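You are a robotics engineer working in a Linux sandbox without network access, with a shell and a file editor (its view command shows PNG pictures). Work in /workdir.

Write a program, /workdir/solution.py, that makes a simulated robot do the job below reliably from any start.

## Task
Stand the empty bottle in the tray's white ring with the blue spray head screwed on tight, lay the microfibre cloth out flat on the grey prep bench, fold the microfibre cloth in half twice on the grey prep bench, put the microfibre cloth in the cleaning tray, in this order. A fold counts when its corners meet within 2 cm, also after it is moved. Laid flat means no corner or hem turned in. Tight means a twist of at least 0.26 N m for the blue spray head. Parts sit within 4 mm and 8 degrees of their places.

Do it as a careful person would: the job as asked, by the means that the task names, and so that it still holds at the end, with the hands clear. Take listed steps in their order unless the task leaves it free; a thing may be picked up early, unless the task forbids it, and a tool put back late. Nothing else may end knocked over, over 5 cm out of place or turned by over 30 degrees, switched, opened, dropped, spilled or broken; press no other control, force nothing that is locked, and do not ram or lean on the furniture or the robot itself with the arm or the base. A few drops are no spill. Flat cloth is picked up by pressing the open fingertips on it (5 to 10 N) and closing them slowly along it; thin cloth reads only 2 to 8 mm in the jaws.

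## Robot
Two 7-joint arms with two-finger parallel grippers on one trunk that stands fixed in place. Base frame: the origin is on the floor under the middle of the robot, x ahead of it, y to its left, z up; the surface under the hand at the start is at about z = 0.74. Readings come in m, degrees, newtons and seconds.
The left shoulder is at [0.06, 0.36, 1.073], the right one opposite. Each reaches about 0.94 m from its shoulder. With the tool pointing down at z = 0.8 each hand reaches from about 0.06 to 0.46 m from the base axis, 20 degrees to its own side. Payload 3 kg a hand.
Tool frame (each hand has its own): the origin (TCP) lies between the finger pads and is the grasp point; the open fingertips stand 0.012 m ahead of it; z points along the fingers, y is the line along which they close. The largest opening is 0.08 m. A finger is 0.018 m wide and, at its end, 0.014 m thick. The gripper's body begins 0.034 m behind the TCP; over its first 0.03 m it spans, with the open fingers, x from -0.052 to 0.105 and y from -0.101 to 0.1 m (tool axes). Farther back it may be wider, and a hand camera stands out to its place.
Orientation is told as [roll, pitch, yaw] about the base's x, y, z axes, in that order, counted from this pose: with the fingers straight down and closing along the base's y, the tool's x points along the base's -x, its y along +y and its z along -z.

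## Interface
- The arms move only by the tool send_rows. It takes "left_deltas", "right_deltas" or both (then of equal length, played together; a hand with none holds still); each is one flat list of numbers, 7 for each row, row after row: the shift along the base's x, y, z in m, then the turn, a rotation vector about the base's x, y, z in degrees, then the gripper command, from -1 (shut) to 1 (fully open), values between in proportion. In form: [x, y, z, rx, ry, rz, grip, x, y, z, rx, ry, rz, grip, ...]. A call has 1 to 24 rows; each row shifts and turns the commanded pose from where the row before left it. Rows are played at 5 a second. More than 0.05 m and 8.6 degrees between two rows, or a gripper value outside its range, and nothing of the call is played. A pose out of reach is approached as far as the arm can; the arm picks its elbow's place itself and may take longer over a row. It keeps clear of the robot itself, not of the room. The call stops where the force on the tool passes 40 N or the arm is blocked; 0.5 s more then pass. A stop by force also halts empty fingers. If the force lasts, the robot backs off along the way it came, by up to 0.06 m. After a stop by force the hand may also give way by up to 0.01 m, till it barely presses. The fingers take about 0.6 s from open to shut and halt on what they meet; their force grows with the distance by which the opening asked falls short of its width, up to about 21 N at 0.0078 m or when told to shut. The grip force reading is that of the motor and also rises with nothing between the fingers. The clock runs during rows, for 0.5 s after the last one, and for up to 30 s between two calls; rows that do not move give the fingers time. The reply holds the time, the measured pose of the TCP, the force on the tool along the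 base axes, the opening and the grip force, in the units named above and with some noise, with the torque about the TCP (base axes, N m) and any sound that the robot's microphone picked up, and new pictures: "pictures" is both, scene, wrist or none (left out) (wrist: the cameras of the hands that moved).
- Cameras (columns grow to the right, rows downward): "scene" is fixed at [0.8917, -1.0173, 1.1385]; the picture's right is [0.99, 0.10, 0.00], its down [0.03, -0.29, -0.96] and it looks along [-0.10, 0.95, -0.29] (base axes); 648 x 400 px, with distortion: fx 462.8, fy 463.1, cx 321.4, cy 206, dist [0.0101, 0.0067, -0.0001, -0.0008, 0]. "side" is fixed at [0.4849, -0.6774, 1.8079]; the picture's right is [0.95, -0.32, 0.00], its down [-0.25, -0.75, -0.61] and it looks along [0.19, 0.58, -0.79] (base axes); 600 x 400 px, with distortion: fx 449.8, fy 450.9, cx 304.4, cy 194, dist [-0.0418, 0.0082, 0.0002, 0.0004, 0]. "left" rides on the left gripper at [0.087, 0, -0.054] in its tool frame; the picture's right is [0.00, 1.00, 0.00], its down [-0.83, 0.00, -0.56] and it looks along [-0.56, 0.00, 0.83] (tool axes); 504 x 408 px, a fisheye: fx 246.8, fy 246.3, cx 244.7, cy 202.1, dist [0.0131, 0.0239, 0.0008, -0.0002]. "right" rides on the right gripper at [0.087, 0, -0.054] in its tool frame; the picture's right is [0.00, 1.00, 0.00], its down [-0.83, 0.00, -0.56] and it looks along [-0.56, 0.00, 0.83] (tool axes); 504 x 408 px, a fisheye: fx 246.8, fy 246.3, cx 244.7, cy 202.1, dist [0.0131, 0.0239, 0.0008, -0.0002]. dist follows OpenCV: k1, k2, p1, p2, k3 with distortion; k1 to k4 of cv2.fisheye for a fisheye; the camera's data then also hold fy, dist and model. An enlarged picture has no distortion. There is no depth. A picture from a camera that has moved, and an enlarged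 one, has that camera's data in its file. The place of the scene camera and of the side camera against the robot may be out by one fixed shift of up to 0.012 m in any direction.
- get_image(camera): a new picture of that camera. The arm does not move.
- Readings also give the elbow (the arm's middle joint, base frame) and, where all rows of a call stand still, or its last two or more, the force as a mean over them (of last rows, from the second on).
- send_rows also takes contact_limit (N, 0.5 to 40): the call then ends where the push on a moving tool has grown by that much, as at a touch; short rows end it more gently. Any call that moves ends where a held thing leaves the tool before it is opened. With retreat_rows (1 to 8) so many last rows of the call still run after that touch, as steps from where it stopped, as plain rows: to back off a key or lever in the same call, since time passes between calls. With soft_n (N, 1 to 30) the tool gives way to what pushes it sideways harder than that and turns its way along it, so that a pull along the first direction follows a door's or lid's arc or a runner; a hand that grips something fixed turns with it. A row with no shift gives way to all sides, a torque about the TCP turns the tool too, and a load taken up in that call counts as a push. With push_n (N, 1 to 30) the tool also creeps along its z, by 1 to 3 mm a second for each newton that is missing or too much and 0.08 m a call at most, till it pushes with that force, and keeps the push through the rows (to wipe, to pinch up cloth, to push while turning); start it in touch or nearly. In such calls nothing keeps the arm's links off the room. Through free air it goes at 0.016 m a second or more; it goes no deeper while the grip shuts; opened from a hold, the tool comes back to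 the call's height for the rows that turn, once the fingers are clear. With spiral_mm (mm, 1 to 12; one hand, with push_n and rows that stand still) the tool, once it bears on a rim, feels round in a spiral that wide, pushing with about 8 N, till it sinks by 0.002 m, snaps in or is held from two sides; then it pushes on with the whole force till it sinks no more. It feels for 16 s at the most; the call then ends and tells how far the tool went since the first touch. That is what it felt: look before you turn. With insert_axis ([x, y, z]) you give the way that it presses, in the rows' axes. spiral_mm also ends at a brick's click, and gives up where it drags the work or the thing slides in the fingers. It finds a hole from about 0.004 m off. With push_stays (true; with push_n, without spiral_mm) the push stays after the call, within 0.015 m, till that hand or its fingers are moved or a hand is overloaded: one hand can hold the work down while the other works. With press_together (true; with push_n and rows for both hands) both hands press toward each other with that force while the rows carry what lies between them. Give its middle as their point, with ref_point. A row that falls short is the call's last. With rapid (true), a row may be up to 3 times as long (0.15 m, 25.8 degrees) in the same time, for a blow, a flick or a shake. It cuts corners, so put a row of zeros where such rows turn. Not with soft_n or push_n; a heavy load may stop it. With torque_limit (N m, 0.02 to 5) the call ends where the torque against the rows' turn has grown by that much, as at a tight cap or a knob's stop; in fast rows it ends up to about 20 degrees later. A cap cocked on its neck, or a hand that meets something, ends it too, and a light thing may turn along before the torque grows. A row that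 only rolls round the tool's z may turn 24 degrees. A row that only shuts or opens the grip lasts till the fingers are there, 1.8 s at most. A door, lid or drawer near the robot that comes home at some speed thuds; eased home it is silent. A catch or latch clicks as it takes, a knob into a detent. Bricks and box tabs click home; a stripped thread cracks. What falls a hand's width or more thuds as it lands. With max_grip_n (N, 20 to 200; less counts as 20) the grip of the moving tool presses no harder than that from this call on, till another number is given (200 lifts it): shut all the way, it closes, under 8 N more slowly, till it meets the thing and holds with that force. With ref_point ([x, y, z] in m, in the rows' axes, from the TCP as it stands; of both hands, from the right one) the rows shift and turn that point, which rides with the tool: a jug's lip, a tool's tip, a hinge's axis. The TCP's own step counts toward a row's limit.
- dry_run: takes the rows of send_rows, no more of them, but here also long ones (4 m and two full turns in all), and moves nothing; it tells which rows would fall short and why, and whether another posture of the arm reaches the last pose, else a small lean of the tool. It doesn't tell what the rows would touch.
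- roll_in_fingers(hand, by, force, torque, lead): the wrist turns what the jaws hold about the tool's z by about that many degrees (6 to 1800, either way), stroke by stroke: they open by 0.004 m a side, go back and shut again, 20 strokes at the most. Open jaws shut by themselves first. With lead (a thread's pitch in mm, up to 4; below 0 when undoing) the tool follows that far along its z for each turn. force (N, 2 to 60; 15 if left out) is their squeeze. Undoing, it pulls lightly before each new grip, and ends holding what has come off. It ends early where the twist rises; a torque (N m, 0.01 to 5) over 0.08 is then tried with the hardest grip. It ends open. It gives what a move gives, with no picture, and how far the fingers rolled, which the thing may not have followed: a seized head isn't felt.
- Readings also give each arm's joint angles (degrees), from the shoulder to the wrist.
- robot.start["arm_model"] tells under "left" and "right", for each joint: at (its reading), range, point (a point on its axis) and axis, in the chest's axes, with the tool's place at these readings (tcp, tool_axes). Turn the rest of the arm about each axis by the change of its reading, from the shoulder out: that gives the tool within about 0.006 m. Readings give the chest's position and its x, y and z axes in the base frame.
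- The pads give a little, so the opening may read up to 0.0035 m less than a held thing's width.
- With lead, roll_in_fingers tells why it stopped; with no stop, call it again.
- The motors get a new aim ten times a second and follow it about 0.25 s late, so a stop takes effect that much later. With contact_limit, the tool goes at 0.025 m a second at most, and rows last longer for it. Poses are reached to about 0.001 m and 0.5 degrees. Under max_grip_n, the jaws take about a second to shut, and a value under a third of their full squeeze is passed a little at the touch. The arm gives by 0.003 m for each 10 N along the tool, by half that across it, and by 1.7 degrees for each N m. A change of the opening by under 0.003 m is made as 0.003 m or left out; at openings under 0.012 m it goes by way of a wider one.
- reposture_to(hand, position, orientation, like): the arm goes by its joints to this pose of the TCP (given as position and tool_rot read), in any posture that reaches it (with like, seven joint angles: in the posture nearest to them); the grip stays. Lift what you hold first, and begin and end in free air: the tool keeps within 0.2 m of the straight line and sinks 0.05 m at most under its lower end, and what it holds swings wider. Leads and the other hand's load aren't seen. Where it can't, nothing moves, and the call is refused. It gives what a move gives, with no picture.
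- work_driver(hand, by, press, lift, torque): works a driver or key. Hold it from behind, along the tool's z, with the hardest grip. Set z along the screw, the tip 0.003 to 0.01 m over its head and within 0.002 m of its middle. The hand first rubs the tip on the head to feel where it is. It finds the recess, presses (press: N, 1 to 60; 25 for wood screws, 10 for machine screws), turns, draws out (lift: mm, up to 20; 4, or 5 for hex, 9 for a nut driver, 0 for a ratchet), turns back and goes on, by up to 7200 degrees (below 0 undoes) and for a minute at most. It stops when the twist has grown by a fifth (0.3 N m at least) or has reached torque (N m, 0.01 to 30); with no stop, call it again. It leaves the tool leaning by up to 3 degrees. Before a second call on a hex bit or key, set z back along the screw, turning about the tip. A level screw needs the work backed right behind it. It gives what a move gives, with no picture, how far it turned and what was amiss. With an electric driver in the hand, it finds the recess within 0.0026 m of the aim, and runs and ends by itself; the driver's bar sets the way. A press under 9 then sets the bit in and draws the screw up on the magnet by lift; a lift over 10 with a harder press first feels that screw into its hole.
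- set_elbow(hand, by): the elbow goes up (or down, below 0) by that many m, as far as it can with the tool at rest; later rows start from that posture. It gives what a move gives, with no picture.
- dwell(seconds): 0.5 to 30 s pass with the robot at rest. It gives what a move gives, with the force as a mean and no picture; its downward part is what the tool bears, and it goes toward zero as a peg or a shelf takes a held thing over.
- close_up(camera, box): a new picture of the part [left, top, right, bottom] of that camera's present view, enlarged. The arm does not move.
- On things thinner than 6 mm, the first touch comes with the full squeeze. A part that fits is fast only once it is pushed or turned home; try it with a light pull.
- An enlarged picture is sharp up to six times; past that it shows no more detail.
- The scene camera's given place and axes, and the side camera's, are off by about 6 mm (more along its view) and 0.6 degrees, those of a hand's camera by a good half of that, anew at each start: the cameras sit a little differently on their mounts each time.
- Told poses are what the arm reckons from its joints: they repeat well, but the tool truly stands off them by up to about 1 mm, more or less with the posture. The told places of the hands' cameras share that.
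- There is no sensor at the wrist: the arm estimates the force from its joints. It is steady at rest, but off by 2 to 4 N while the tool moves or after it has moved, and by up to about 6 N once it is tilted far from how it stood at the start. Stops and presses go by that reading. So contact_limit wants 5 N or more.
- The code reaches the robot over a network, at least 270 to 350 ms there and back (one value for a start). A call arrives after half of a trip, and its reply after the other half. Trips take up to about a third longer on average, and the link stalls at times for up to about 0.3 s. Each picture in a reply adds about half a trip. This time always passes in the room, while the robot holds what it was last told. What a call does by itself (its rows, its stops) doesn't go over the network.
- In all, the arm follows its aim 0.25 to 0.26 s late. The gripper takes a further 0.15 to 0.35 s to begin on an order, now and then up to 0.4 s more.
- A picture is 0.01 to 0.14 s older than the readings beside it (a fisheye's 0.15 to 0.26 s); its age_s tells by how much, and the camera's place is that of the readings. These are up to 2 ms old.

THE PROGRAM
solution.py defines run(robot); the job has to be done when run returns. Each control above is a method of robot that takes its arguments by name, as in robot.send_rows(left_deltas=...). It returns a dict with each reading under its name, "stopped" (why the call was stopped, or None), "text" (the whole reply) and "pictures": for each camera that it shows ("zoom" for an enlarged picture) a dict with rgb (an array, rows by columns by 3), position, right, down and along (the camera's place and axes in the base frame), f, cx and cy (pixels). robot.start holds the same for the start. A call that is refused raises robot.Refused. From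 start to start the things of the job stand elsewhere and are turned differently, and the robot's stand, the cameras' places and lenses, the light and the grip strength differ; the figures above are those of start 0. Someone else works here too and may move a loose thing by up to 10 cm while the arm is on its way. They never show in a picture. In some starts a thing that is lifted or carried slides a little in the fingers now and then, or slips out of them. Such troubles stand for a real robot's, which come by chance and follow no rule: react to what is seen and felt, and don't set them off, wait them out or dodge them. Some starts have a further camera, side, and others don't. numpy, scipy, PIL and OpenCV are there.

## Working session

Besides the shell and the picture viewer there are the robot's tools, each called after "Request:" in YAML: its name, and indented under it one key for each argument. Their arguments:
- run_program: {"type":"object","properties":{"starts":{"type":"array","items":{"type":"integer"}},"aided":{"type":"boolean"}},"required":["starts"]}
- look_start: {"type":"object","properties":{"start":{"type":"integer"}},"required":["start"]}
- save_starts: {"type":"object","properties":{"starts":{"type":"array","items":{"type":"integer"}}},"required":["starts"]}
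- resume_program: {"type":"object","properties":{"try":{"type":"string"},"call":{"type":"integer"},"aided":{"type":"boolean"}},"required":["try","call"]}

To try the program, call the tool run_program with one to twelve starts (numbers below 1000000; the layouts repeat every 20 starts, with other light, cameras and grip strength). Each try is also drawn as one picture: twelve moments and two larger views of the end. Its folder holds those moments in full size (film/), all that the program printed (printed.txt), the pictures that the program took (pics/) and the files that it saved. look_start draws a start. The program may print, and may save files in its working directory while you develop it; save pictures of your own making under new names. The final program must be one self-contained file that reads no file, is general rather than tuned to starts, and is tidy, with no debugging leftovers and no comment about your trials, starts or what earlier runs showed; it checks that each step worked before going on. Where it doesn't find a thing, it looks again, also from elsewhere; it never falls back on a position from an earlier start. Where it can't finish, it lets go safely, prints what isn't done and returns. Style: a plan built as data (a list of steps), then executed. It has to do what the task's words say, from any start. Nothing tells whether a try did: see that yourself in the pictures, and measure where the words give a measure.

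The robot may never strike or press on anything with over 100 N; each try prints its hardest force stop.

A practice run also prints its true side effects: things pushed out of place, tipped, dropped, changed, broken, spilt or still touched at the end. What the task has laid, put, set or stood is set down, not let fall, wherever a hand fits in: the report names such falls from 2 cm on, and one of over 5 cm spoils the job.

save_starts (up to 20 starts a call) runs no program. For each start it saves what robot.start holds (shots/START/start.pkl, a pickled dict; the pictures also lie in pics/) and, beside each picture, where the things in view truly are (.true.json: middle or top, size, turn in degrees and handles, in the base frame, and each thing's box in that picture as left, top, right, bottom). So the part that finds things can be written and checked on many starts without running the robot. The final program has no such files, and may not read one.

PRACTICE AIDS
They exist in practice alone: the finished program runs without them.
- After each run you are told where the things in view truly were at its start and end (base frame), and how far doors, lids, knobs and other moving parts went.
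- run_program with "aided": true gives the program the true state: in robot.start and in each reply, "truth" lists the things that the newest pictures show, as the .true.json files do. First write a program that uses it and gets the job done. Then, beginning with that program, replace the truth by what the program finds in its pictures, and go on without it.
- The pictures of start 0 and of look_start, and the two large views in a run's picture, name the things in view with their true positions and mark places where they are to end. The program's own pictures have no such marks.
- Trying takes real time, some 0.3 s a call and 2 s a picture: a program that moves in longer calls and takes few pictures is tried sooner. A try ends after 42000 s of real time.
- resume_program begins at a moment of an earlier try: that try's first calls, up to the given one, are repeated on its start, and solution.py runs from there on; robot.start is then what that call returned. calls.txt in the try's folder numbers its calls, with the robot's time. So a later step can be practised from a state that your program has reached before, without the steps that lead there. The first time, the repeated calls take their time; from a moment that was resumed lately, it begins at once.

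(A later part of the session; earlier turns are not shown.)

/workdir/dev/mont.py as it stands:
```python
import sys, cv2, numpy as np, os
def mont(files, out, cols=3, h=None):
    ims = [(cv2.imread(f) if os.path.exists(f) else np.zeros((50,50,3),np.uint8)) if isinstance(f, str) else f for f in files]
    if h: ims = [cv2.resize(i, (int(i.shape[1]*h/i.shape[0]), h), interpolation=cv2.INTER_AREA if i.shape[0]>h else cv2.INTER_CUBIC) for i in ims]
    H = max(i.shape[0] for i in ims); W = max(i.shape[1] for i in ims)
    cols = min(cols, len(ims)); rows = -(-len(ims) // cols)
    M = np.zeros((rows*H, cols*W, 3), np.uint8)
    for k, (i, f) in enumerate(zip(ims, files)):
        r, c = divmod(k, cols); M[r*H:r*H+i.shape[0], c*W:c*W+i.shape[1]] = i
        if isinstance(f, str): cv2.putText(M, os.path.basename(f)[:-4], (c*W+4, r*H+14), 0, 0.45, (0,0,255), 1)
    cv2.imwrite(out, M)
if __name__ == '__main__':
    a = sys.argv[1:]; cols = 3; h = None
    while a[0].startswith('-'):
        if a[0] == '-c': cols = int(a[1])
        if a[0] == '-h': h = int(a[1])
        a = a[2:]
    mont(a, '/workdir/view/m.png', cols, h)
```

```bash
cd /workdir && for s in 120 121 122 123 124 126 127 128 129 131; do echo "--$s"; grep -A8 -E '^## flat' runs/030_start$s/log.txt >/dev/null; awk '/^## flat/{f=1} f&&/close_on_cloth|fold_once/{print} /^## f1/{if(f)print; f=0}' runs/030_start$s/log.txt | grep -v PIC | sed 's/pinch_cloth.close_on_cloth/pinch/; s/fold_once.release_cloth/rel/; s/_f1.//' | cut -c1-200; done
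```

```text
--120
303 pinch L(370 219 756) y-86 w40.0 R(382 62 756) y93 w40.0 (709 35 2) (376 15 16) (358 264 6) (691 284 7) 1.0 top16
312 pinch L(371 219 755) y-86 w3.6 R(382 63 754) y93 w7.6 (692 33 2) (361 24 12) (346 255 3) (676 284 6) 0.95 top15
314 fold_once L(506 228 886) y-86 w3.6 R(518 71 885) y93 w3.6 (693 33 2) (500 30 146) (479 259 138) (676 284 6) 0.57 top147
317 fold_once L(654 237 766) y-86 w3.6 R(665 77 764) y94 w3.6 (700 35 2) (653 34 30) (634 275 24) (676 284 8) 0.5 top30
320 rel L(653 237 875) y-86 w24.5 R(665 78 874) y94 w24.5 (700 34 2) (702 31 10) (675 284 18) (676 285 3) 0.5 top25
## f1 v1 (2 -3 10 2) (-1 -1 18 3) top25 d170 b270
--121
--122
--123
299 pinch L(394 284 755) y-86 w49.7 R(404 114 756) y93 w49.9 (708 90 2) (375 70 12) (358 322 8) (692 340 9) 1.0 top12
317 pinch L(394 283 755) y-86 w4.4 R(404 115 756) y93 w4.0 (686 88 2) (385 72 5) (378 321 12) (670 340 9) 0.88 top26
319 fold_once L(531 290 866) y-86 w4.2 R(539 120 864) y93 w3.7 (687 88 2) (516 82 109) (509 327 114) (670 340 9) 0.53 top130
323 fold_once L(623 294 766) y-85 w4.4 R(639 125 766) y94 w3.7 (689 89 2) (618 84 14) (597 324 26) (669 341 9) 0.48 top33
326 rel L(623 295 876) y-85 w25.3 R(639 124 875) y94 w24.9 (688 89 2) (700 88 4) (670 341 6) (669 341 3) 0.51 top28
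## f1 v0 (12 -2 4 2) (1 0 6 3) top28 d169 b270
532 pinch L(365 289 822) y-89 w40.0 R(366 125 798) y90 w40.0 (356 79 9) (691 87 6) (688 335 5) (355 334 2) 0.99 top9 left hand out of reach, approached as far as the arm can: row 3 (row 3: the arm wou
## f1 v1 (-335 -7 9 6) (-333 0 2 5) top9 d336 b254
553 pinch L(370 278 837) y-89 w44.0 R(368 135 827) y90 w44.0 (356 79 9) (691 87 6) (688 335 5) (355 334 2) 0.99 top9 left hand out of reach, approached as far as the arm can: row 2 (row 2: the arm wou
## f1 v2 (-335 -7 9 6) (-333 0 2 5) top9 d336 b255
--124
286 pinch L(368 243 755) y-91 w39.6 R(365 84 755) y88 w40.0 (688 23 2) (356 37 13) (362 289 12) (694 269 9) 1.0 top13
292 pinch L(368 243 754) y-91 w3.6 R(365 84 755) y88 w3.4 (672 24 2) (340 48 6) (349 280 6) (677 272 9) 0.96 top15
294 fold_once L(505 238 887) y-91 w3.6 R(502 78 884) y88 w3.4 (672 24 2) (477 44 144) (482 272 142) (677 272 9) 0.57 top147
298 fold_once L(655 228 765) y-91 w3.6 R(653 66 764) y88 w3.4 (677 24 2) (632 31 28) (643 269 23) (678 272 9) 0.49 top28
301 rel L(656 228 876) y-91 w24.6 R(652 66 874) y88 w25.3 (677 24 2) (677 18 10) (686 271 14) (679 273 3) 0.51 top27
## f1 v1 (0 -6 10 2) (7 -2 14 3) top27 d171 b271
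## f1 v2 (-334 -2 2 7) (-335 4 7 4) top11 d337 b256
542 pinch L(393 303 757) y-92 w49.6 R(382 83 757) y87 w49.9 (346 66 2) (680 50 7) (693 299 4) (358 322 3) 1.0 top11
548 pinch L(393 302 757) y-92 w4.2 R(382 83 755) y87 w9.9 (366 66 1) (662 51 7) (672 307 4) (380 321 3) 0.9 top21
550 fold_once L(530 295 864) y-92 w3.7 R(519 75 864) y87 w9.7 (510 57 98) (662 51 7) (673 306 4) (519 314 105) 0.52 top126
554 fold_once L(616 290 766) y-90 w3.7 R(622 68 766) y89 w9.7 (608 51 8) (667 53 9) (673 305 5) (604 309 10) 0.47 top29
556 rel L(617 291 876) y-90 w24.8 R(622 69 875) y89 w24.8 (677 54 4) (666 53 5) (673 308 3) (682 307 3) 0.5 top18
## f1 v3 (11 1 4 5) (9 -1 3 3) top18 d171 b269
--126
273 pinch L(417 283 755) y-91 w49.7 R(411 68 756) y88 w50.0 (712 40 2) (376 45 9) (380 297 1) (714 290 3) 0.99 top9
284 pinch L(417 283 756) y-91 w4.1 R(411 68 755) y88 w3.8 (690 40 2) (394 43 2) (404 296 2) (690 293 3) 0.89 top25
287 fold_once L(553 281 863) y-91 w3.8 R(547 65 863) y88 w3.8 (690 40 2) (530 42 103) (548 294 96) (689 294 3) 0.52 top130
290 fold_once L(622 277 764) y-89 w3.8 R(631 59 766) y90 w3.8 (691 40 2) (614 34 12) (608 290 7) (690 291 3) 0.5 top31
293 rel L(622 277 875) y-89 w24.6 R(631 59 874) y90 w24.8 (689 38 2) (688 33 6) (698 285 5) (690 293 4) 0.5 top25
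## f1 v3 (-1 -5 6 2) (8 -8 5 4) top25 d169 b267
703 pinch L(395 255 755) y-90 w50.0 R(391 78 755) y89 w49.7 (690 27 2) (359 38 9) (360 294 3) (695 273 2) 1.0 top9
707 pinch L(395 254 755) y-90 w4.6 R(391 79 755) y89 w7.8 (673 29 2) (370 42 2) (380 285 8) (675 280 2) 0.89 top25
709 fold_once L(531 249 865) y-90 w4.6 R(528 73 864) y89 w7.6 (673 29 2) (497 47 104) (517 281 118) (675 280 2) 0.53 top131
713 fold_once L(620 244 766) y-90 w4.6 R(624 66 764) y89 w7.6 (678 31 2) (596 34 9) (607 276 19) (673 281 2) 0.49 top30
715 rel L(621 244 875) y-90 w24.6 R(624 65 875) y90 w24.6 (678 31 2) (676 25 5) (683 275 7) (672 283 2) 0.5 top25
## f1 v0 (-2 -6 5 2) (11 -8 7 2) top25 d170 b268
968 pinch L(372 233 756) y-90 w40.0 R(368 73 756) y90 w40.0 (359 25 2) (693 34 2) (691 284 13) (363 278 10) 1.0 top14 stops so far: 2, the hardest at 70 N
974 pinch L(373 232 754) y-89 w3.5 R(369 73 754) y90 w3.5 (348 36 3) (677 31 2) (674 286 11) (348 260 7) 0.94 top15 stops so far: 2, the hardest at 70 N
976 fold_once L(509 234 885) y-89 w3.5 R(505 73 885) y90 w3.5 (481 39 139) (677 31 2) (674 286 11) (482 259 141) 0.57 top146 stops so far: 2, the hardest at 70 N
980 fold_once L(650 239 764) y-90 w3.5 R(652 77 765) y89 w3.5 (630 39 20) (678 31 2) (677 285 12) (630 266 30) 0.5 top30 stops so far: 2, the hardest at 70 N
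982 rel L(651 240 875) y-90 w25.4 R(652 77 875) y89 w25.4 (682 32 12) (679 30 2) (678 285 10) (677 284 14) 0.5 top21 stops so far: 2, the hardest at 70 N
## f1 v1 (3 2 12 2) (-1 -1 14 10) top21 d167 b268
--127
302 pinch L(395 345 755) y-90 w50.0 R(390 177 756) y89 w49.6 (692 126 2) (359 134 11) (362 386 10) (695 373 7) 1.0 top11
315 pinch L(396 345 755) y-90 w4.4 R(390 178 756) y89 w5.8 (672 129 2) (368 138 6) (368 370 10) (671 380 7) 0.88 top25
318 fold_once L(532 341 864) y-90 w4.1 R(527 172 864) y89 w4.4 (672 129 2) (500 138 113) (504 368 107) (671 380 7) 0.52 top129
321 fold_once L(612 337 766) y-89 w4.1 R(621 169 767) y90 w4.8 (678 131 2) (595 133 19) (584 366 12) (667 379 6) 0.47 top32
329 rel L(611 338 875) y-89 w25.2 R(620 168 874) y90 w24.5 (679 132 2) (682 127 4) (677 373 2) (665 383 7) 0.5 top23
## f1 v0 (3 -5 4 2) (12 -10 2 7) top23 d169 b267
531 pinch L(370 355 818) y-90 w40.5 R(367 192 797) y89 w39.4 (361 144 11) (694 145 4) (693 392 2) (361 397 2) 1.0 top11 left hand out of reach, approached as far as the arm can: row 3 (row 3: joint 4 
## f1 v1 (-333 -5 11 4) (-332 1 2 2) top11 d335 b256
552 pinch L(374 340 831) y-91 w43.9 R(373 202 827) y89 w43.5 (361 144 11) (694 145 4) (693 392 2) (361 397 2) 1.0 top11 left hand out of reach, approached as far as the arm can: row 2 (row 2: the arm 
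## f1 v2 (-333 -5 11 4) (-332 1 2 2) top11 d335 b256
--128
436 pinch L(358 228 826) y-87 w39.8 R(362 59 830) y92 w39.8 (355 14 2) (689 29 3) (680 276 13) (347 270 2) 1.0 top13 stops so far: 1 stopped in row 3 (left hand): the arm was blocked (arm near the rob
## f1 v1 (-334 -7 2 3) (-333 2 2 13) top13 d336 b255
455 pinch L(363 216 757) y-87 w43.7 R(366 72 756) y92 w44.0 (355 14 2) (689 29 3) (680 276 13) (347 270 2) 1.0 top13 stops so far: 1
465 pinch L(362 215 754) y-87 w7.3 R(366 72 755) y92 w6.7 (349 25 25) (674 31 3) (663 280 12) (336 253 8) 0.94 top25 stops so far: 1
469 fold_once L(499 219 881) y-87 w3.6 R(501 76 882) y92 w3.6 (479 29 148) (674 31 3) (663 280 12) (472 257 131) 0.57 top148 stops so far: 1
473 fold_once L(645 227 766) y-87 w3.6 R(651 82 766) y92 w3.6 (631 33 31) (676 31 5) (666 279 13) (622 270 21) 0.48 top31 stops so far: 1
477 rel L(644 228 875) y-87 w24.6 R(650 82 876) y92 w24.6 (681 25 10) (676 30 2) (668 280 9) (673 280 19) 0.51 top21 stops so far: 1
## f1 v2 (5 -5 10 2) (5 0 19 9) top21 d171 b267
768 pinch L(398 286 755) y-90 w49.6 R(390 61 756) y89 w50.1 (357 44 1) (690 37 4) (695 288 4) (360 299 1) 1.0 top8 stops so far: 2, the hardest at 52 N
775 pinch L(398 286 756) y-91 w7.3 R(390 61 757) y89 w10.6 (385 41 1) (674 39 4) (676 293 4) (375 298 2) 0.93 top23 stops so far: 2, the hardest at 52 N stopped in row 6 (left hand): the held thing le
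782 pinch L(398 286 756) y-91 w3.9 R(392 62 759) y89 w4.5 (390 42 1) (674 39 4) (676 293 4) (373 298 2) 0.92 top25 stops so far: 2, the hardest at 52 N
784 fold_once L(535 282 865) y-91 w3.9 R(528 58 864) y89 w4.5 (527 38 106) (674 39 4) (676 293 4) (522 292 85) 0.54 top130 stops so far: 2, the hardest at 52 N
788 fold_once L(619 280 766) y-89 w4.2 R(630 53 766) y90 w4.5 (629 33 8) (681 40 5) (676 293 4) (591 288 9) 0.49 top32 stops so far: 2, the hardest at 52 N
791 rel L(619 280 876) y-89 w25.2 R(631 53 876) y90 w24.4 (684 39 9) (679 40 2) (675 294 3) (681 290 10) 0.51 top19 stops so far: 2, the hardest at 52 N
## f1 v3 (5 -1 9 2) (6 -4 9 2) top19 d170 b269
--129
--131
277 pinch L(399 179 755) y-87 w50.0 R(400 13 756) y92 w50.0 (701 -28 2) (371 -31 11) (363 220 11) (697 218 11) 1.0 top11
291 pinch L(398 179 755) y-87 w4.2 R(401 14 756) y92 w7.1 (683 -23 2) (382 -27 5) (368 202 9) (671 226 11) 0.88 top26
294 fold_once L(535 181 864) y-87 w4.2 R(537 15 865) y92 w4.0 (683 -23 2) (513 -22 113) (505 207 102) (671 226 11) 0.52 top128
297 fold_once L(617 183 764) y-87 w4.2 R(629 17 768) y92 w4.1 (690 -19 2) (608 -23 19) (586 209 13) (668 227 11) 0.48 top32
305 rel L(618 184 874) y-87 w25.2 R(629 15 875) y92 w25.0 (688 -22 2) (694 -23 2) (677 223 4) (667 229 6) 0.5 top24
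## f1 v0 (6 -2 2 2) (9 -7 4 6) top24 d170 b268
850 pinch L(366 202 754) y-89 w40.0 R(366 35 755) y90 w39.8 (357 -10 2) (691 -9 2) (691 240 3) (356 247 2) 1.0 top8
856 pinch L(366 202 754) y-89 w3.6 R(366 35 754) y90 w3.5 (346 -1 2) (676 -9 2) (674 244 3) (343 233 2) 0.96 top15
858 fold_once L(503 202 885) y-89 w3.4 R(503 35 885) y90 w3.5 (478 4 139) (676 -9 2) (674 244 3) (476 230 136) 0.58 top146
863 fold_once L(645 203 765) y-89 w3.4 R(648 34 765) y90 w3.5 (630 -4 21) (680 -8 2) (675 244 3) (622 235 22) 0.49 top26
865 rel L(645 203 875) y-89 w25.4 R(649 34 875) y90 w24.5 (676 -11 10) (681 -8 2) (675 244 4) (673 246 14) 0.5 top20
## f1 v1 (-5 -3 10 2) (-2 2 14 4) top20 d167 b267
```

```bash
cd /workdir && for s in 138 139 140 142; do ls runs/031_start$s/*.jpg | tail -12 | xargs -n1 basename | tr '\n' ' '; echo; done; python dev/mont.py -c 3 $(for s in 138 140 142; do ls runs/031_start$s/*see_cloth.jpg | tail -1;  ls runs/031_start$s/*.jpg | tail -1; ls runs/031_start$s/*see_tray.jpg | tail -1; done)
```

```text
061_see_tip.jpg 062_see_tip.jpg 063_see_cloth.jpg 064_see_cloth.jpg 065_see_tip.jpg 066_see_tip.jpg 067_see_cloth.jpg 068_pat_corners.jpg 069_see_tray.jpg 070_see_tip.jpg 071_see_tray.jpg 072_pat_corners.jpg 
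062_see_tip.jpg 063_see_cloth.jpg 064_see_cloth.jpg 065_see_tip.jpg 066_see_tip.jpg 067_see_tip.jpg 068_see_cloth.jpg 069_pat_corners.jpg 070_see_tray.jpg 071_see_tip.jpg 072_see_tray.jpg 073_pat_corners.jpg 
058_see_tip.jpg 059_see_tip.jpg 060_see_tip.jpg 061_see_cloth.jpg 062_see_tip.jpg 063_see_tip.jpg 064_see_cloth.jpg 065_pat_corners.jpg 066_see_tray.jpg 067_see_tip.jpg 068_see_tray.jpg 069_pat_corners.jpg 
058_see_tip.jpg 059_see_tip.jpg 060_see_tip.jpg 061_see_cloth.jpg 062_see_tip.jpg 063_see_tip.jpg 064_see_cloth.jpg 065_pat_corners.jpg 066_see_tray.jpg 067_see_tip.jpg 068_see_tray.jpg 069_pat_corners.jpg 
```

View /workdir/view/m.png

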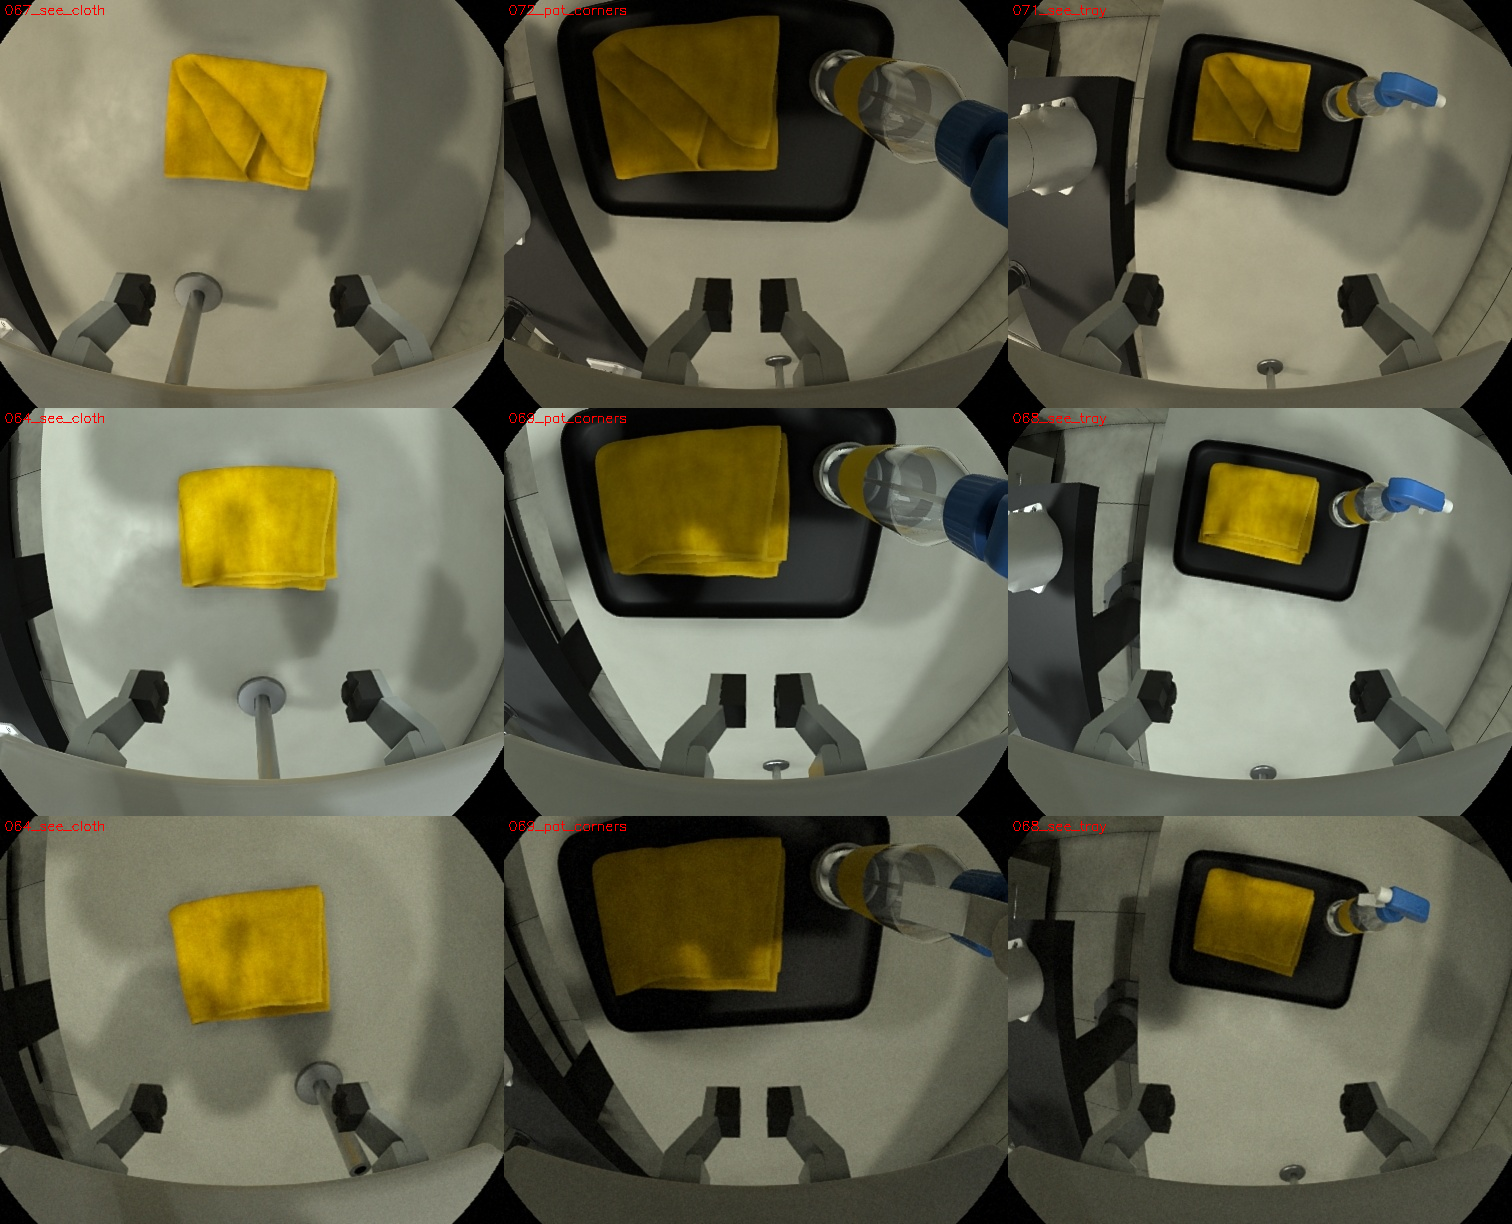

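```bash
cd /workdir && for s in 136 138 139 140 141 142; do echo "--$s"; awk '/^== fold the cloth in half again/{f=1} f&&/close_on_cloth|carry_left|see_tip \(|draw_into/{print} /^## tray |FAILED/{f=0}' runs/031_start$s/log.txt | grep -v PIC | sed 's/pinch_cloth.close_on_cloth/pinch/; s/carry_left_end_over.release_cloth/rel/; s/fold_again.carry_left_end_over/carry/; s/ R([^)]*) y[-0-9]* w[0-9.]*//; s/draw_into_tray.release_cloth/rel/; s/stow_cloth.draw_into_tray/draw/' | cut -c1-190; done
```

```text
--136
   > see_tip (693 326)
369 pinch L(622 316 759) y0 w45.6 (687 80 10) (687 80 2) (685 334 6) (687 329 11) 0.51 top21
373 pinch L(624 315 756) y0 w8.5 (689 94 10) (689 95 2) (673 346 13) (675 342 18) 0.48 top24
375 carry L(622 212 854) y0 w7.8 (689 94 10) (689 94 2) (675 240 104) (672 237 114) 0.31 top124
   > see_tip (692 90)
378 carry L(625 123 770) y0 w7.9 (689 85 10) (689 86 2) (679 151 23) (679 143 39) 0.27 top53
381 rel L(625 124 879) y0 w44.9 (689 85 10) (690 86 2) (688 93 23) (685 83 25) 0.27 top33
   > see_tip (529 215)
402 pinch L(610 205 760) y-2 w60.0 (689 85 8) (690 86 2) (689 93 21) (686 83 23) 0.27 top33
406 pinch L(611 204 760) y-2 w8.3 (692 112 8) (694 113 2) (693 121 22) (688 108 23) 0.22 top35
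411 draw L(395 574 767) y-2 w7.8 (483 485 11) (482 480 6) (487 502 26) (479 483 28) 0.24 top50
414 rel L(395 573 877) y-2 w39.8 (485 472 11) (483 467 6) (489 490 23) (481 471 28) 0.26 top40
--138
   > see_tip (677 277)
315 pinch L(607 264 760) y1 w45.9 (689 26 3) (690 17 6) (689 268 9) (683 278 2) 0.51 top27
319 pinch L(608 263 756) y1 w2.7 (685 42 2) (684 35 6) (678 284 20) (678 289 2) 0.47 top36
322 carry L(610 161 856) y1 w2.4 (685 42 2) (684 35 6) (684 155 116) (680 291 2) 0.42 top123
   > see_tip (683 31)
324 carry L(616 67 772) y1 w2.4 (685 42 2) (685 34 5) (682 43 28) (683 278 28) 0.35 top41
327 rel L(616 67 882) y1 w45.2 (685 42 2) (685 34 5) (682 36 15) (681 279 27) 0.36 top38
   > see_tip (701 277)
341 pinch L(630 266 758) y0 w45.9 (685 42 2) (685 34 5) (682 36 15) (667 279 27) 0.36 top36
349 pinch L(632 266 755) y0 w3.1 (688 53 2) (687 45 5) (684 47 15) (662 294 25) 0.37 top35
352 carry L(631 163 854) y0 w2.4 (688 53 2) (687 45 5) (684 47 15) (663 198 109) 0.28 top117
   > see_tip (691 38)
354 carry L(625 63 770) y0 w2.4 (684 38 2) (683 30 5) (680 33 16) (663 84 42) 0.25 top42
357 rel L(625 63 880) y0 w44.9 (682 41 2) (681 33 5) (677 35 15) (673 52 32) 0.26 top36
   > see_tip (533 173)
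379 pinch L(614 158 762) y-5 w59.8 (682 41 2) (682 33 5) (678 35 14) (674 53 27) 0.26 top30
383 pinch L(614 157 764) y-5 w8.8 (690 63 2) (690 57 5) (686 58 13) (674 77 30) 0.23 top45
388 draw L(396 520 771) y-3 w8.8 (478 420 6) (479 422 9) (476 424 18) (451 442 42) 0.24 top51
392 rel L(395 519 879) y-2 w39.8 (479 409 6) (480 410 9) (478 413 18) (466 436 31) 0.27 top40
--139
   > see_tip (694 382)
317 pinch L(624 371 758) y0 w45.8 (700 152 2) (698 137 2) (696 389 2) (675 404 7) 0.51 top21
325 pinch L(625 371 756) y0 w8.5 (701 169 2) (699 155 2) (686 402 2) (666 407 8) 0.47 top27
328 carry L(624 268 854) y0 w3.5 (701 169 2) (699 155 2) (691 285 91) (675 418 8) 0.43 top119
   > see_tip (692 152)
330 carry L(626 183 771) y0 w3.5 (702 166 2) (700 152 2) (691 209 14) (692 385 19) 0.37 top37
333 rel L(626 183 880) y0 w44.9 (702 166 2) (700 152 2) (698 148 21) (691 386 19) 0.37 top39
   > see_tip (676 391)
347 pinch L(605 377 756) y2 w45.8 (702 166 2) (700 152 2) (698 148 20) (686 388 26) 0.37 top39
350 pinch L(605 379 753) y2 w0.0 (702 166 2) (700 152 2) (698 148 20) (688 391 25) 0.38 top39
351 carry_left_end_over/pinch_cloth L(605 376 769) y2 w0.0 (702 166 2) (700 152 2) (698 148 20) (688 391 25) 0.38 top39
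   > see_tip (689 395)
356 pinch L(619 374 758) y1 w52.0 (702 166 2) (700 152 2) (698 148 20) (682 388 28) 0.38 top39
364 pinch L(620 374 755) y1 w3.2 (702 181 2) (700 167 2) (698 163 19) (674 413 28) 0.37 top38
367 carry L(623 271 855) y1 w2.6 (703 181 2) (701 167 2) (698 163 20) (671 318 108) 0.26 top121
   > see_tip (710 154)
370 carry L(642 187 771) y1 w2.6 (705 181 2) (704 165 3) (699 160 21) (684 221 61) 0.2 top61
373 rel L(642 187 881) y1 w44.7 (705 192 2) (704 176 2) (701 171 17) (721 198 6) 0.26 top47
   > see_tip (534 268)
395 pinch L(617 276 762) y13 w59.9 (705 192 2) (705 176 2) (701 171 15) (722 201 5) 0.26 top45
399 pinch L(618 276 764) y14 w9.7 (705 218 2) (705 203 2) (703 197 16) (721 227 8) 0.23 top47
403 draw L(449 621 770) y-3 w9.4 (523 540 6) (520 524 7) (518 523 17) (520 534 19) 0.23 top51
408 rel L(450 621 878) y-3 w40.4 (522 526 6) (520 510 7) (517 509 17) (527 529 13) 0.27 top41
--140
   > see_tip (678 282)
315 pinch L(607 273 758) y0 w45.9 (686 30 2) (685 19 4) (693 270 2) (680 283 5) 0.52 top24
324 pinch L(608 272 756) y0 w4.2 (687 47 2) (686 36 4) (681 282 34) (657 287 30) 0.48 top35
326 carry L(606 170 855) y0 w3.6 (687 47 2) (686 36 4) (687 168 118) (658 189 123) 0.31 top123
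   > see_tip (682 35)
329 carry L(616 73 771) y0 w3.6 (687 47 2) (686 36 5) (696 59 28) (670 78 43) 0.27 top59
332 rel L(616 73 881) y0 w44.7 (687 47 2) (686 36 5) (697 52 15) (681 55 17) 0.27 top45
   > see_tip (522 161)
353 pinch L(608 159 761) y0 w60.0 (688 47 2) (687 36 5) (698 52 14) (681 54 16) 0.27 top43
357 pinch L(610 158 759) y1 w8.7 (691 70 2) (691 58 5) (701 75 14) (683 77 16) 0.25 top43
362 draw L(497 523 768) y-3 w7.2 (582 427 6) (578 415 8) (585 435 20) (566 438 20) 0.25 top48
364 rel L(497 522 878) y-3 w40.2 (580 410 6) (576 398 8) (583 418 19) (565 421 20) 0.27 top46
--141
   > see_tip (705 284)
315 pinch L(635 274 759) y0 w45.8 (697 52 2) (699 42 4) (702 294 7) (690 306 2) 0.52 top25
319 pinch L(635 273 757) y0 w3.4 (698 56 2) (700 47 4) (693 301 4) (683 300 2) 0.49 top24
321 carry L(633 172 855) y0 w3.4 (698 56 2) (700 47 4) (696 191 100) (687 304 2) 0.44 top115
   > see_tip (697 44)
324 carry L(632 68 770) y0 w3.4 (698 53 2) (700 44 5) (693 92 19) (701 275 27) 0.35 top38
326 rel L(632 68 881) y0 w44.9 (698 53 2) (700 44 4) (691 34 22) (692 285 30) 0.36 top39
   > see_tip (696 282)
340 pinch L(626 272 757) y0 w45.9 (698 53 2) (700 44 4) (691 34 22) (686 282 32) 0.36 top38
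343 pinch L(626 271 755) y0 w0.0 (700 71 2) (702 63 4) (692 53 21) (682 304 31) 0.36 top37
344 carry_left_end_over/pinch_cloth L(625 271 771) y0 w0.0 (700 71 2) (702 63 4) (692 53 21) (683 311 28) 0.36 top36
   > see_tip (703 311)
349 pinch L(632 296 758) y0 w52.0 (700 71 2) (702 63 4) (692 53 21) (679 309 29) 0.37 top36
352 pinch L(633 295 755) y0 w0.0 (703 94 2) (706 85 5) (696 76 21) (676 333 26) 0.38 top33
353 carry_left_end_over/pinch_cloth L(632 296 771) y0 w0.0 (703 94 2) (706 85 5) (696 76 21) (679 338 24) 0.38 top34
   > see_tip (693 341)
358 pinch L(622 308 756) y0 w49.5 (703 94 2) (706 85 5) (696 76 21) (678 332 29) 0.38 top34
362 pinch L(622 307 756) y0 w0.0 (705 119 2) (708 110 5) (697 101 21) (677 356 28) 0.38 top34
363 carry_left_end_over/pinch_cloth L(620 309 772) y0 w0.0 (705 119 2) (708 110 5) (697 101 21) (680 360 27) 0.38 top36
--142
   > see_tip (719 328)
405 pinch L(650 314 758) y3 w45.4 (732 95 2) (731 84 4) (719 335 4) (702 344 2) 0.51 top25
409 pinch L(651 312 757) y3 w4.2 (732 101 2) (731 91 4) (709 341 26) (690 332 19) 0.48 top26
411 carry L(656 212 855) y3 w3.8 (732 101 2) (731 91 4) (725 223 117) (664 256 67) 0.32 top120
   > see_tip (729 87)
414 carry L(662 109 772) y3 w3.8 (732 100 2) (732 90 5) (730 119 37) (675 160 30) 0.24 top67
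417 rel L(661 110 881) y3 w45.4 (737 107 2) (737 97 4) (738 75 12) (726 87 19) 0.28 top44
   > see_tip (559 186)
438 pinch L(642 193 761) y6 w59.8 (737 107 2) (738 97 4) (739 74 10) (727 86 17) 0.28 top44
442 pinch L(643 192 760) y6 w9.0 (735 121 2) (735 111 4) (734 88 12) (723 100 18) 0.26 top46
446 draw L(548 571 769) y-2 w8.6 (626 474 6) (625 467 9) (620 449 18) (611 465 23) 0.25 top52
450 rel L(548 570 877) y-2 w40.3 (626 465 6) (625 458 9) (620 440 17) (614 456 23) 0.27 top48
```

```bash
cd /workdir && for r in 014 015 016 017 018 019 020 021 022 027 028 029; do for d in runs/${r}_*; do echo "-- $d"; head -c 900 $d/printed.txt; done; done; ls dev dev/q 2>/dev/null | tr '\n' ' '
```

```text
-- runs/014_start44
{'side': 0.045, 'ins': 0.008, 'w': 0.04, 'ins2': 0.034, 'w2': 0.056}
take t109 l(373 241 14) w8.8 r(367 78 14) w6.4 (355 40 21) (680 34 3) (682 288 12) (355 274 11) 0.98 0.761
down t113 l(650 244 26) w3.3 r(657 78 24) w2.2 (663 39 24) (680 33 4) (695 284 12) (638 276 11) 0.52 0.767
fold1 t118 (672 38 8) (679 33 2) (694 286 13) (687 286 13) 0.52 0.761
take2 t127 l(618 256 17) w6.6 (674 59 8) (682 53 2) (686 292 8) (680 286 10) 0.46 0.772
down2 t130 l(611 118 34) w6.6 (674 59 8) (682 53 2) (687 139 24) (676 140 21) 0.26 0.789
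fold2 t134 (675 63 8) (683 57 2) (688 119 26) (681 119 25) 0.26 0.811
pick t141 l(608 198 21) w0.0 (677 91 7) (684 84 2) (684 87 11) (661 60 2) 0.29 0.787
tray down t145 l(429 516 29) w0.0 (677 94 7) (684 87 2) (684 89 10) (661 62 2) 0.29 0.785
tray t149 (677 94 7) (684 87 2) (684 89 10) (661 62 2) 0.29 0.785
-- runs/015_start44
{'side': 0.014, 'ins': 0.034, 'w': 0.05, 'ins2': 0.028, 'w2': 0.05}
take t106 l(399 271 14) w9.5 r(393 46 14) w9.7 (380 33 1) (674 32 3) (678 287 11) (385 287 1) 0.92 0.763
down t110 l(618 274 25) w9.2 r(617 46 24) w9.7 (602 33 7) (674 32 3) (681 286 12) (604 290 8) 0.52 0.768
fold1 t115 (676 35 9) (674 31 2) (682 286 11) (677 290 8) 0.52 0.761
take2 t122 l(608 262 17) w4.0 (678 54 10) (676 49 2) (672 283 9) (661 295 20) 0.47 0.776
down2 t125 l(606 98 32) w4.0 (681 56 8) (679 51 2) (669 118 25) (661 129 22) 0.26 0.783
fold2 t129 (682 56 6) (679 51 2) (675 113 20) (672 125 19) 0.26 0.787
pick t137 l(599 190 20) w0.0 (684 85 5) (681 80 2) (679 139 21) (676 148 20) 0.25 0.784
tray down t141 l(429 516 29) w0.0 (684 87 5) (681 82 2) (678 141 20) (676 150 20) 0.25 0.783
tray t145 (684 87 5) (681 82 2) (678 141 20) (676 150 20) 0.25 0.783
-- runs/016_start44
{'side': 0.04, 'ins': 0.032, 'w': 0.05, 'ins2': 0.02, 'w2': 0.07}
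take t109 l(397 245 14) w7.5 r(392 72 14) w8.8 (376 36 2) (673 32 3) (676 287 12) (377 284 5) 0.89 0.763
down t113 l(615 249 25) w7.0 r(617 73 24) w8.6 (604 37 10) (674 32 3) (678 286 13) (590 284 15) 0.51 0.775
fold1 t119 (676 37 9) (673 31 2) (680 286 11) (672 290 6) 0.51 0.761
STOP ['stopped in row 6 (left hand): the held thing left the tool; the comman']
-- runs/017_start44
{'side': 0.012, 'ins': 0.005, 'w': 0.034, 'ins2': 0.04, 'w2': 0.06}
take t100 l(370 274 14) w1.5 r(364 45 17) w2.2 (365 35 7) (685 38 3) (681 293 12) (370 280 11) 0.97 0.753
down t104 l(654 282 25) w1.5 r(668 49 24) w2.2 (668 39 14) (689 38 2) (684 292 12) (655 288 21) 0.51 0.763
fold1 t109 (683 41 10) (689 39 2) (684 293 12) (673 295 13) 0.51 0.762
take2 t117 l(610 253 17) w7.0 (685 64 9) (690 61 2) (676 293 9) (666 289 8) 0.45 0.771
down2 t120 l(614 122 34) w6.4 (684 65 9) (690 62 2) (688 150 24) (675 151 20) 0.26 0.798
fold2 t124 (686 69 7) (691 65 2) (691 68 9) (672 36 2) 0.29 0.783
pick t132 l(601 161 22) w8.4 (686 88 9) (692 84 2) (691 88 11) (672 55 2) 0.25 0.776
tray down t137 l(429 515 30) w7.0 (520 441 12) (523 424 6) (529 459 12) (511 412 12) 0.26 0.784
tray t141 (520 438 12) (523 421 6) (532 458 11) (511 409 12) 0.28 0.783
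-- runs/018_start44
(5, 0.015, 0.05, 0.07, 6, 0.002)
 take t123 l(609 274 16) w4.4 (677 47 9) (675 42 2) (673 297 6) (665 300 5) 0.49 0.762
 up t124 l(608 254 78) w4.2 (677 48 9) (676 42 2) (670 278 66) (661 285 67) 0.45 0.823
(5, 0.015, 0.05, 0.04, 6, 0.002)
 take t139 l(634 43 15) w11.0 (668 22 17) (662 20 2) (682 263 3) (679 269 4) 0.49 0.765
 up t141 l(634 64 78) w10.8 (670 45 80) (664 43 63) (682 264 4) (679 269 4) 0.44 0.824
(8, 0.012, 0.044, 0.07, 6, 0.003)
 take t159 l(611 256 15) w8.4 (678 24 6) (679 18 2) (677 275 4) (671 281 16) 0.48 0.769
 up t161 l(609 237 78) w4.6 (679 26 6) (680 20 2) (665 266 49) (655 270 57) 0.45 0.822
(0, 0.015, 0.05, 0.07, 10, 0)
 take t172 l(608 29 16) w8.6 (669 1 17) (671 -4 2) (678 248 4) (673 255 3) 0.48 0.766
 up t173 l(606 50 77) w7.7 (668 25 82) (665 16 61) (678 246 4) (673 253 3) 0.44 0.828
(3, 0.015, 0.05, 0.07, 10, 0.001)
 take t183 l(602 245 16) w6.8 (669 25 10-- runs/019_start44
{'off': 0.07, 'ins': 0.015, 'w': 0.05, 'flip': 0, 'pins': 0.015, 'pw': 0.06}
take2 t122 l(611 274 16) w6.8 (678 53 9) (677 49 2) (665 302 2) (661 304 3) 0.49 0.763
down2 t125 l(607 86 31) w4.6 (680 52 7) (677 47 2) (662 107 32) (660 113 35) 0.26 0.799
fold2 t130 (680 52 5) (677 47 2) (667 60 25) (669 35 18) 0.27 0.783
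pick t138 l(594 155 21) w8.1 (679 68 5) (676 64 2) (666 76 23) (667 52 16) 0.23 0.782
tray down t142 l(428 516 29) w7.3 (513 427 10) (515 417 6) (503 440 28) (504 412 20) 0.23 0.789
tray t148 (514 425 10) (515 415 6) (512 439 26) (505 410 20) 0.26 0.783
-- runs/020_start44
{'off': 0.045, 'ins': 0.012, 'w': 0.044, 'flip': 0, 'pins': 0.012, 'pw': 0.05}
take2 t122 l(636 277 16) w4.0 (679 52 9) (677 48 2) (677 294 2) (671 294 5) 0.49 0.766
down2 t126 l(631 81 31) w4.0 (679 45 8) (677 41 2) (660 103 36) (666 96 15) 0.26 0.791
fold2 t131 (686 64 5) (684 60 2) (684 73 16) (678 54 19) 0.26 0.783
pick t138 l(603 174 25) w4.4 (679 70 6) (677 67 2) (677 78 17) (667 61 24) 0.25 0.779
tray down t143 l(429 515 31) w3.7 (516 403 9) (515 401 6) (511 422 20) (498 401 34) 0.27 0.787
tray t149 (516 387 9) (515 386 6) (511 406 19) (496 377 21) 0.27 0.785
-- runs/021_start44
{'off': 0.06, 'ins': 0.015, 'w': 0.05, 'flip': 1, 'pins': 0.015, 'pw': 0.06}
take2 t127 l(616 47 15) w7.9 (668 22 18) (661 18 6) (686 264 11) (681 268 8) 0.48 0.762
down2 t130 l(621 232 31) w7.5 (677 214 33) (669 207 27) (687 269 9) (680 272 7) 0.27 0.799
fold2 t135 (682 276 19) (679 262 28) (688 269 7) (681 272 6) 0.27 0.784
pick t143 l(600 165 20) w13.2 (677 263 19) (676 248 29) (684 256 7) (677 260 5) 0.22 0.78
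tray down t145 l(597 66 29) w11.7 (664 169 17) (664 155 27) (673 165 9) (665 167 6) 0.23 0.783
tray t149 (662 179 17) (664 165 26) (671 175 8) (663 177 6) 0.26 0.78
-- runs/022_start44
{'off': 0.045, 'ins': 0.012, 'w': 0.044, 'flip': 1, 'pins': 0.02, 'pw': 0.07}
take2 t121 l(631 44 15) w8.6 (670 25 23) (664 23 2) (688 268 11) (682 272 8) 0.49 0.763
down2 t125 l(638 242 31) w8.6 (680 227 34) (673 220 20) (688 274 8) (681 278 7) 0.26 0.785
fold2 t129 (682 282 19) (681 268 30) (689 274 7) (682 278 5) 0.27 0.781
STOP ['stopped in row 6 (left hand): the held thing left the tool; the comman']
-- runs/027_start4
a1.py
f1 t304 (0 0 3) (-10 -1 6) (-36 247 23) (-19 250 5) top25 
real 293
-- runs/028_start4
a2.py
f1 t304 (15 10 3) (0 0 6) (-12 248 23) (-4 262 5) top25 
real 291
-- runs/029_start4
a3.py
f1 t303 (0 0 3) (-6 1 6) (-29 250 25) (-17 252 5) top27 
patL t309 (0 0 3) (-6 1 6) (-23 252 15) (-17 254 4) top27 
patR t318 (0 0 2) (-6 1 6) (-25 251 15) (-19 253 4) top26 
patloop t332 (0 0 2) (-5 2 6) (-24 250 15) (-17 252 4) top18 
real 424
dev: __pycache__ base.py build.py core.py counter ed.py hook.py kin.py lg.py mont.py off.py q r_fold.py rep.py resume.py rig2.py v.py v2.py x1.py x2.py  dev/q: a1.py.taken a2.py.taken a3.py.taken 
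```

```bash
cd /workdir && python dev/mont.py -c 5 -h 300 $(for s in 132 133 134 135 142 143 136 138; do ls runs/031_start$s/*take_short_hem.jpg; done) && for s in 132 133 134 135 142 143 136 138; do echo -n "$s: "; ls runs/031_start$s/*take_short_hem.jpg | wc -l; done; for s in 133 134 135 143; do echo "--$s"; sed -n '/== lay the cloth/,$p' runs/031_start$s/log.txt | grep -E '!!|lay_doubled|lay_down|see_cloth d|stopped|reach' | grep -v 'PIC' | awk '{k=$2; if (k==p && $0 !~ /!!/) {l=$0; next} if (l) print l; l=$0; p=k} END{print l}' | cut -c1-250 | head -14; done
```

```text
132: 4
133: 2
134: 4
135: 1
142: 1
143: 2
136: 1
138: 1
--133
   > see_cloth d231 b168 s0.30 gaps(77 7 67 29) corners (334 -208) (418 -361) (387 -139) (539 -204)
383 open_out/lay_doubled L(339 247 768) y0 w2.4 R(340 -133 770) y180 w3.4 (334 -133 40) (510 109 2) (338 246 35) (478 -3 5) 0.47 top40
402 lay_flat/open_out L(438 57 899) y-91 w2.6 R(362 -64 900) y150 w3.1 (357 -61 170) (475 81 42) (315 230 25) (438 56 150) 0.32 top170 stops so far: 1, the hardest at 59 N stopped in row 7 (right hand): the force on the tool passed its limit at 59 N 
!! Trouble('stopped in row 7 (right hand): the force on the tool passed its limit at 59 N (the readings are from after the stop) (hand on the other arm); the commanded pose is now the measured one')
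404 let_go/lower_cloth L(513 111 899) y-90 w2.6 R(439 -16 900) y151 w3.1 (434 -13 171) (560 164 49) (345 230 25) (514 111 150) 0.32 top171 the left forearm leant on something, up to 124 N hardest press of base, trunk or arm so far: 122 N stops so far
   > see_cloth d213 b421 s0.59 gaps(9 10 145 148) corners (351 251) (519 -127) (592 201) (616 66)
489 open_out/lay_doubled L(340 248 768) y0 w2.6 R(339 -133 768) y0 w1.7 (339 249 19) (512 -13 8) (319 -132 36) (494 140 2) 0.57 top36 hardest press of base, trunk or arm so far: 122 N stops so far: 2, the hardest at 59 N
517 open_out/lay_down L(680 240 768) y-89 w2.2 R(681 37 769) y89 w1.7 (371 268 5) (680 240 29) (681 13 35) (358 13 14) 0.99 top35 hardest press of base, trunk or arm so far: 122 N stops so far: 2, the hardest at 59 N
520 lay_down/release_cloth L(681 241 876) y-89 w25.2 R(680 37 878) y90 w24.7 (370 268 5) (703 247 8) (694 -4 5) (358 13 14) 1.0 top14 hardest press of base, trunk or arm so far: 122 N stops so far: 2, the hardest at 59 N
   > see_cloth d338 b257 s1.00 gaps(4 3 7 5) corners (371 268) (357 15) (700 248) (691 0)
--134
   > see_cloth d231 b169 s0.30 gaps(77 8 67 29) corners (284 -157) (367 -311) (338 -89) (490 -154)
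235 open_out/lay_doubled L(339 300 768) y0 w2.0 R(339 -82 768) y0 w2.2 (340 -82 33) (505 151 2) (337 300 20) (376 106 2) 0.43 top39
!! Trouble('the cloth lies where a hand cannot take it')
   > see_cloth d182 b417 s0.43 gaps(5 8 156 147) corners (327 313) (320 -99) (497 156) (348 -92)
315 open_out/lay_doubled L(340 299 769) y0 w2.6 R(340 -81 767) y0 w3.3 (338 301 17) (475 23 13) (340 -81 39) (487 168 2) 0.48 top39
!! Trouble('the cloth lies where a hand cannot take it')
   > see_cloth d186 b391 s0.48 gaps(13 3 132 107) corners (294 270) (311 -107) (480 159) (477 6)
383 open_out/lay_doubled L(339 300 768) y0 w2.2 R(340 -82 768) y179 w3.1 (407 40 2) (337 300 31) (523 171 10) (339 -81 16) 0.61 top31
!! Trouble('the cloth lies where a hand cannot take it')
400 travel_alone/go L(491 40 1021) y-49 w80.1 R(347 -104 1077) y169 w79.9 (415 33 2) (314 301 12) (525 167 10) (345 -96 23) 0.63 top23 right hand out of reach, approached as far as the arm can: row 3 (row 3: the arm would meet the other arm; short by
   > see_cloth d252 b339 s0.61 gaps(3 184 15 23) corners (315 301) (307 -75) (523 165) (344 -102)
460 open_out/lay_doubled L(339 300 769) y1 w2.2 R(339 -80 767) y0 w2.4 (444 168 3) (334 -80 39) (498 81 2) (328 327 43) 0.55 top47
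487 open_out/lay_down L(679 292 768) y-90 w1.8 R(679 67 766) y90 w2.2 (373 25 2) (679 60 38) (679 290 14) (360 282 2) 0.97 top38
490 lay_down/release_cloth L(679 293 877) y-90 w24.9 R(679 65 875) y90 w25.3 (376 25 2) (709 59 4) (691 303 7) (358 281 2) 1.0 top11
--135
   > see_cloth d230 b167 s0.30 gaps(77 8 67 29) corners (335 -207) (418 -359) (387 -138) (539 -203)
292 open_out/lay_doubled L(339 245 767) y-179 w4.1 R(339 -136 768) y0 w2.0 (336 -136 18) (499 133 2) (344 248 12) (504 27 5) 0.57 top28
315 lay_flat/open_out L(475 13 812) y-91 w3.2 R(350 -123 808) y0 w2.0 (347 -123 58) (511 101 4) (333 263 14) (475 12 64) 0.54 top76 right hand out of reach, approached as far as the arm can: row 2 (row 2: the arm would meet the other arm; short by 0.
!! Trouble('a pose is out of reach')
316 let_go/lower_cloth L(476 13 791) y-91 w3.2 R(351 -122 779) y0 w2.0 (348 -122 29) (515 109 2) (332 263 14) (477 12 43) 0.56 top55 left hand out of reach, approached as far as the arm can: row 1 (row 1: the arm would meet the other arm; short by 0.
328 travel_alone/go L(476 14 1023) y-91 w50.2 R(350 -122 1065) y0 w80.0 (344 -157 23) (515 110 2) (332 263 14) (524 10 7) 0.6 top26 right hand out of reach, approached as far as the arm can: row 1 (row 1: the arm would meet the other arm; short by 0.
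!! Trouble('a pose is out of reach')
335 travel_alone/go L(476 14 1023) y-91 w50.2 R(350 -122 1065) y0 w80.0 (344 -157 23) (515 110 2) (332 263 14) (524 10 7) 0.6 top26 right hand out of reach, approached as far as the arm can: row 1 (row 1: the arm would meet the other arm; short by 0.
!! Trouble('a pose is out of reach')
341 travel_alone/go L(476 14 1023) y-91 w50.2 R(350 -122 1065) y0 w80.0 (344 -157 23) (515 110 2) (332 263 14) (524 10 7) 0.6 top26 right hand out of reach, approached as far as the arm can: row 1 (row 1: the arm would meet the other arm; short by 0.
!! Trouble('a pose is out of reach')
347 travel_alone/go L(476 14 1023) y-91 w50.2 R(350 -122 1065) y0 w80.0 (344 -157 23) (515 110 2) (332 263 14) (524 10 7) 0.6 top26 right hand out of reach, approached as far as the arm can: row 1 (row 1: the arm would meet the other arm; short by 0.
!! Trouble('a pose is out of reach')
354 travel_alone/go L(476 14 1023) y-91 w50.2 R(350 -122 1065) y0 w80.0 (344 -157 23) (515 110 2) (332 263 14) (524 10 7) 0.6 top26 right hand out of reach, approached as far as the arm can: row 1 (row 1: the arm would meet the other arm; short by 0.
--143
   > see_cloth d169 b231 s0.30 gaps(67 77 29 7) corners (435 -40) (384 -110) (588 -103) (468 -262)
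!! Trouble('the cloth is not where it was')
   > see_cloth d169 b311 s0.37 gaps(11 41 71 35) corners (437 -1) (343 -252) (543 -104) (463 -321)
345 open_out/lay_doubled L(355 346 769) y0 w2.5 R(353 -35 767) y0 w2.5 (505 232 5) (378 -18 18) (286 132 -17) (354 347 16) 0.51 top43
!! Trouble('the cloth lies where a hand cannot take it')
   > see_cloth d206 b361 s0.52 gaps(11 156 39 10) corners (334 340) (324 -35) (497 231) (358 -59)
509 open_out/lay_doubled L(354 347 768) y0 w3.1 R(355 -33 767) y0 w2.8 (349 -33 38) (524 220 2) (355 348 17) (481 109 9) 0.51 top38
!! Trouble('the cloth lies where a hand cannot take it')
```

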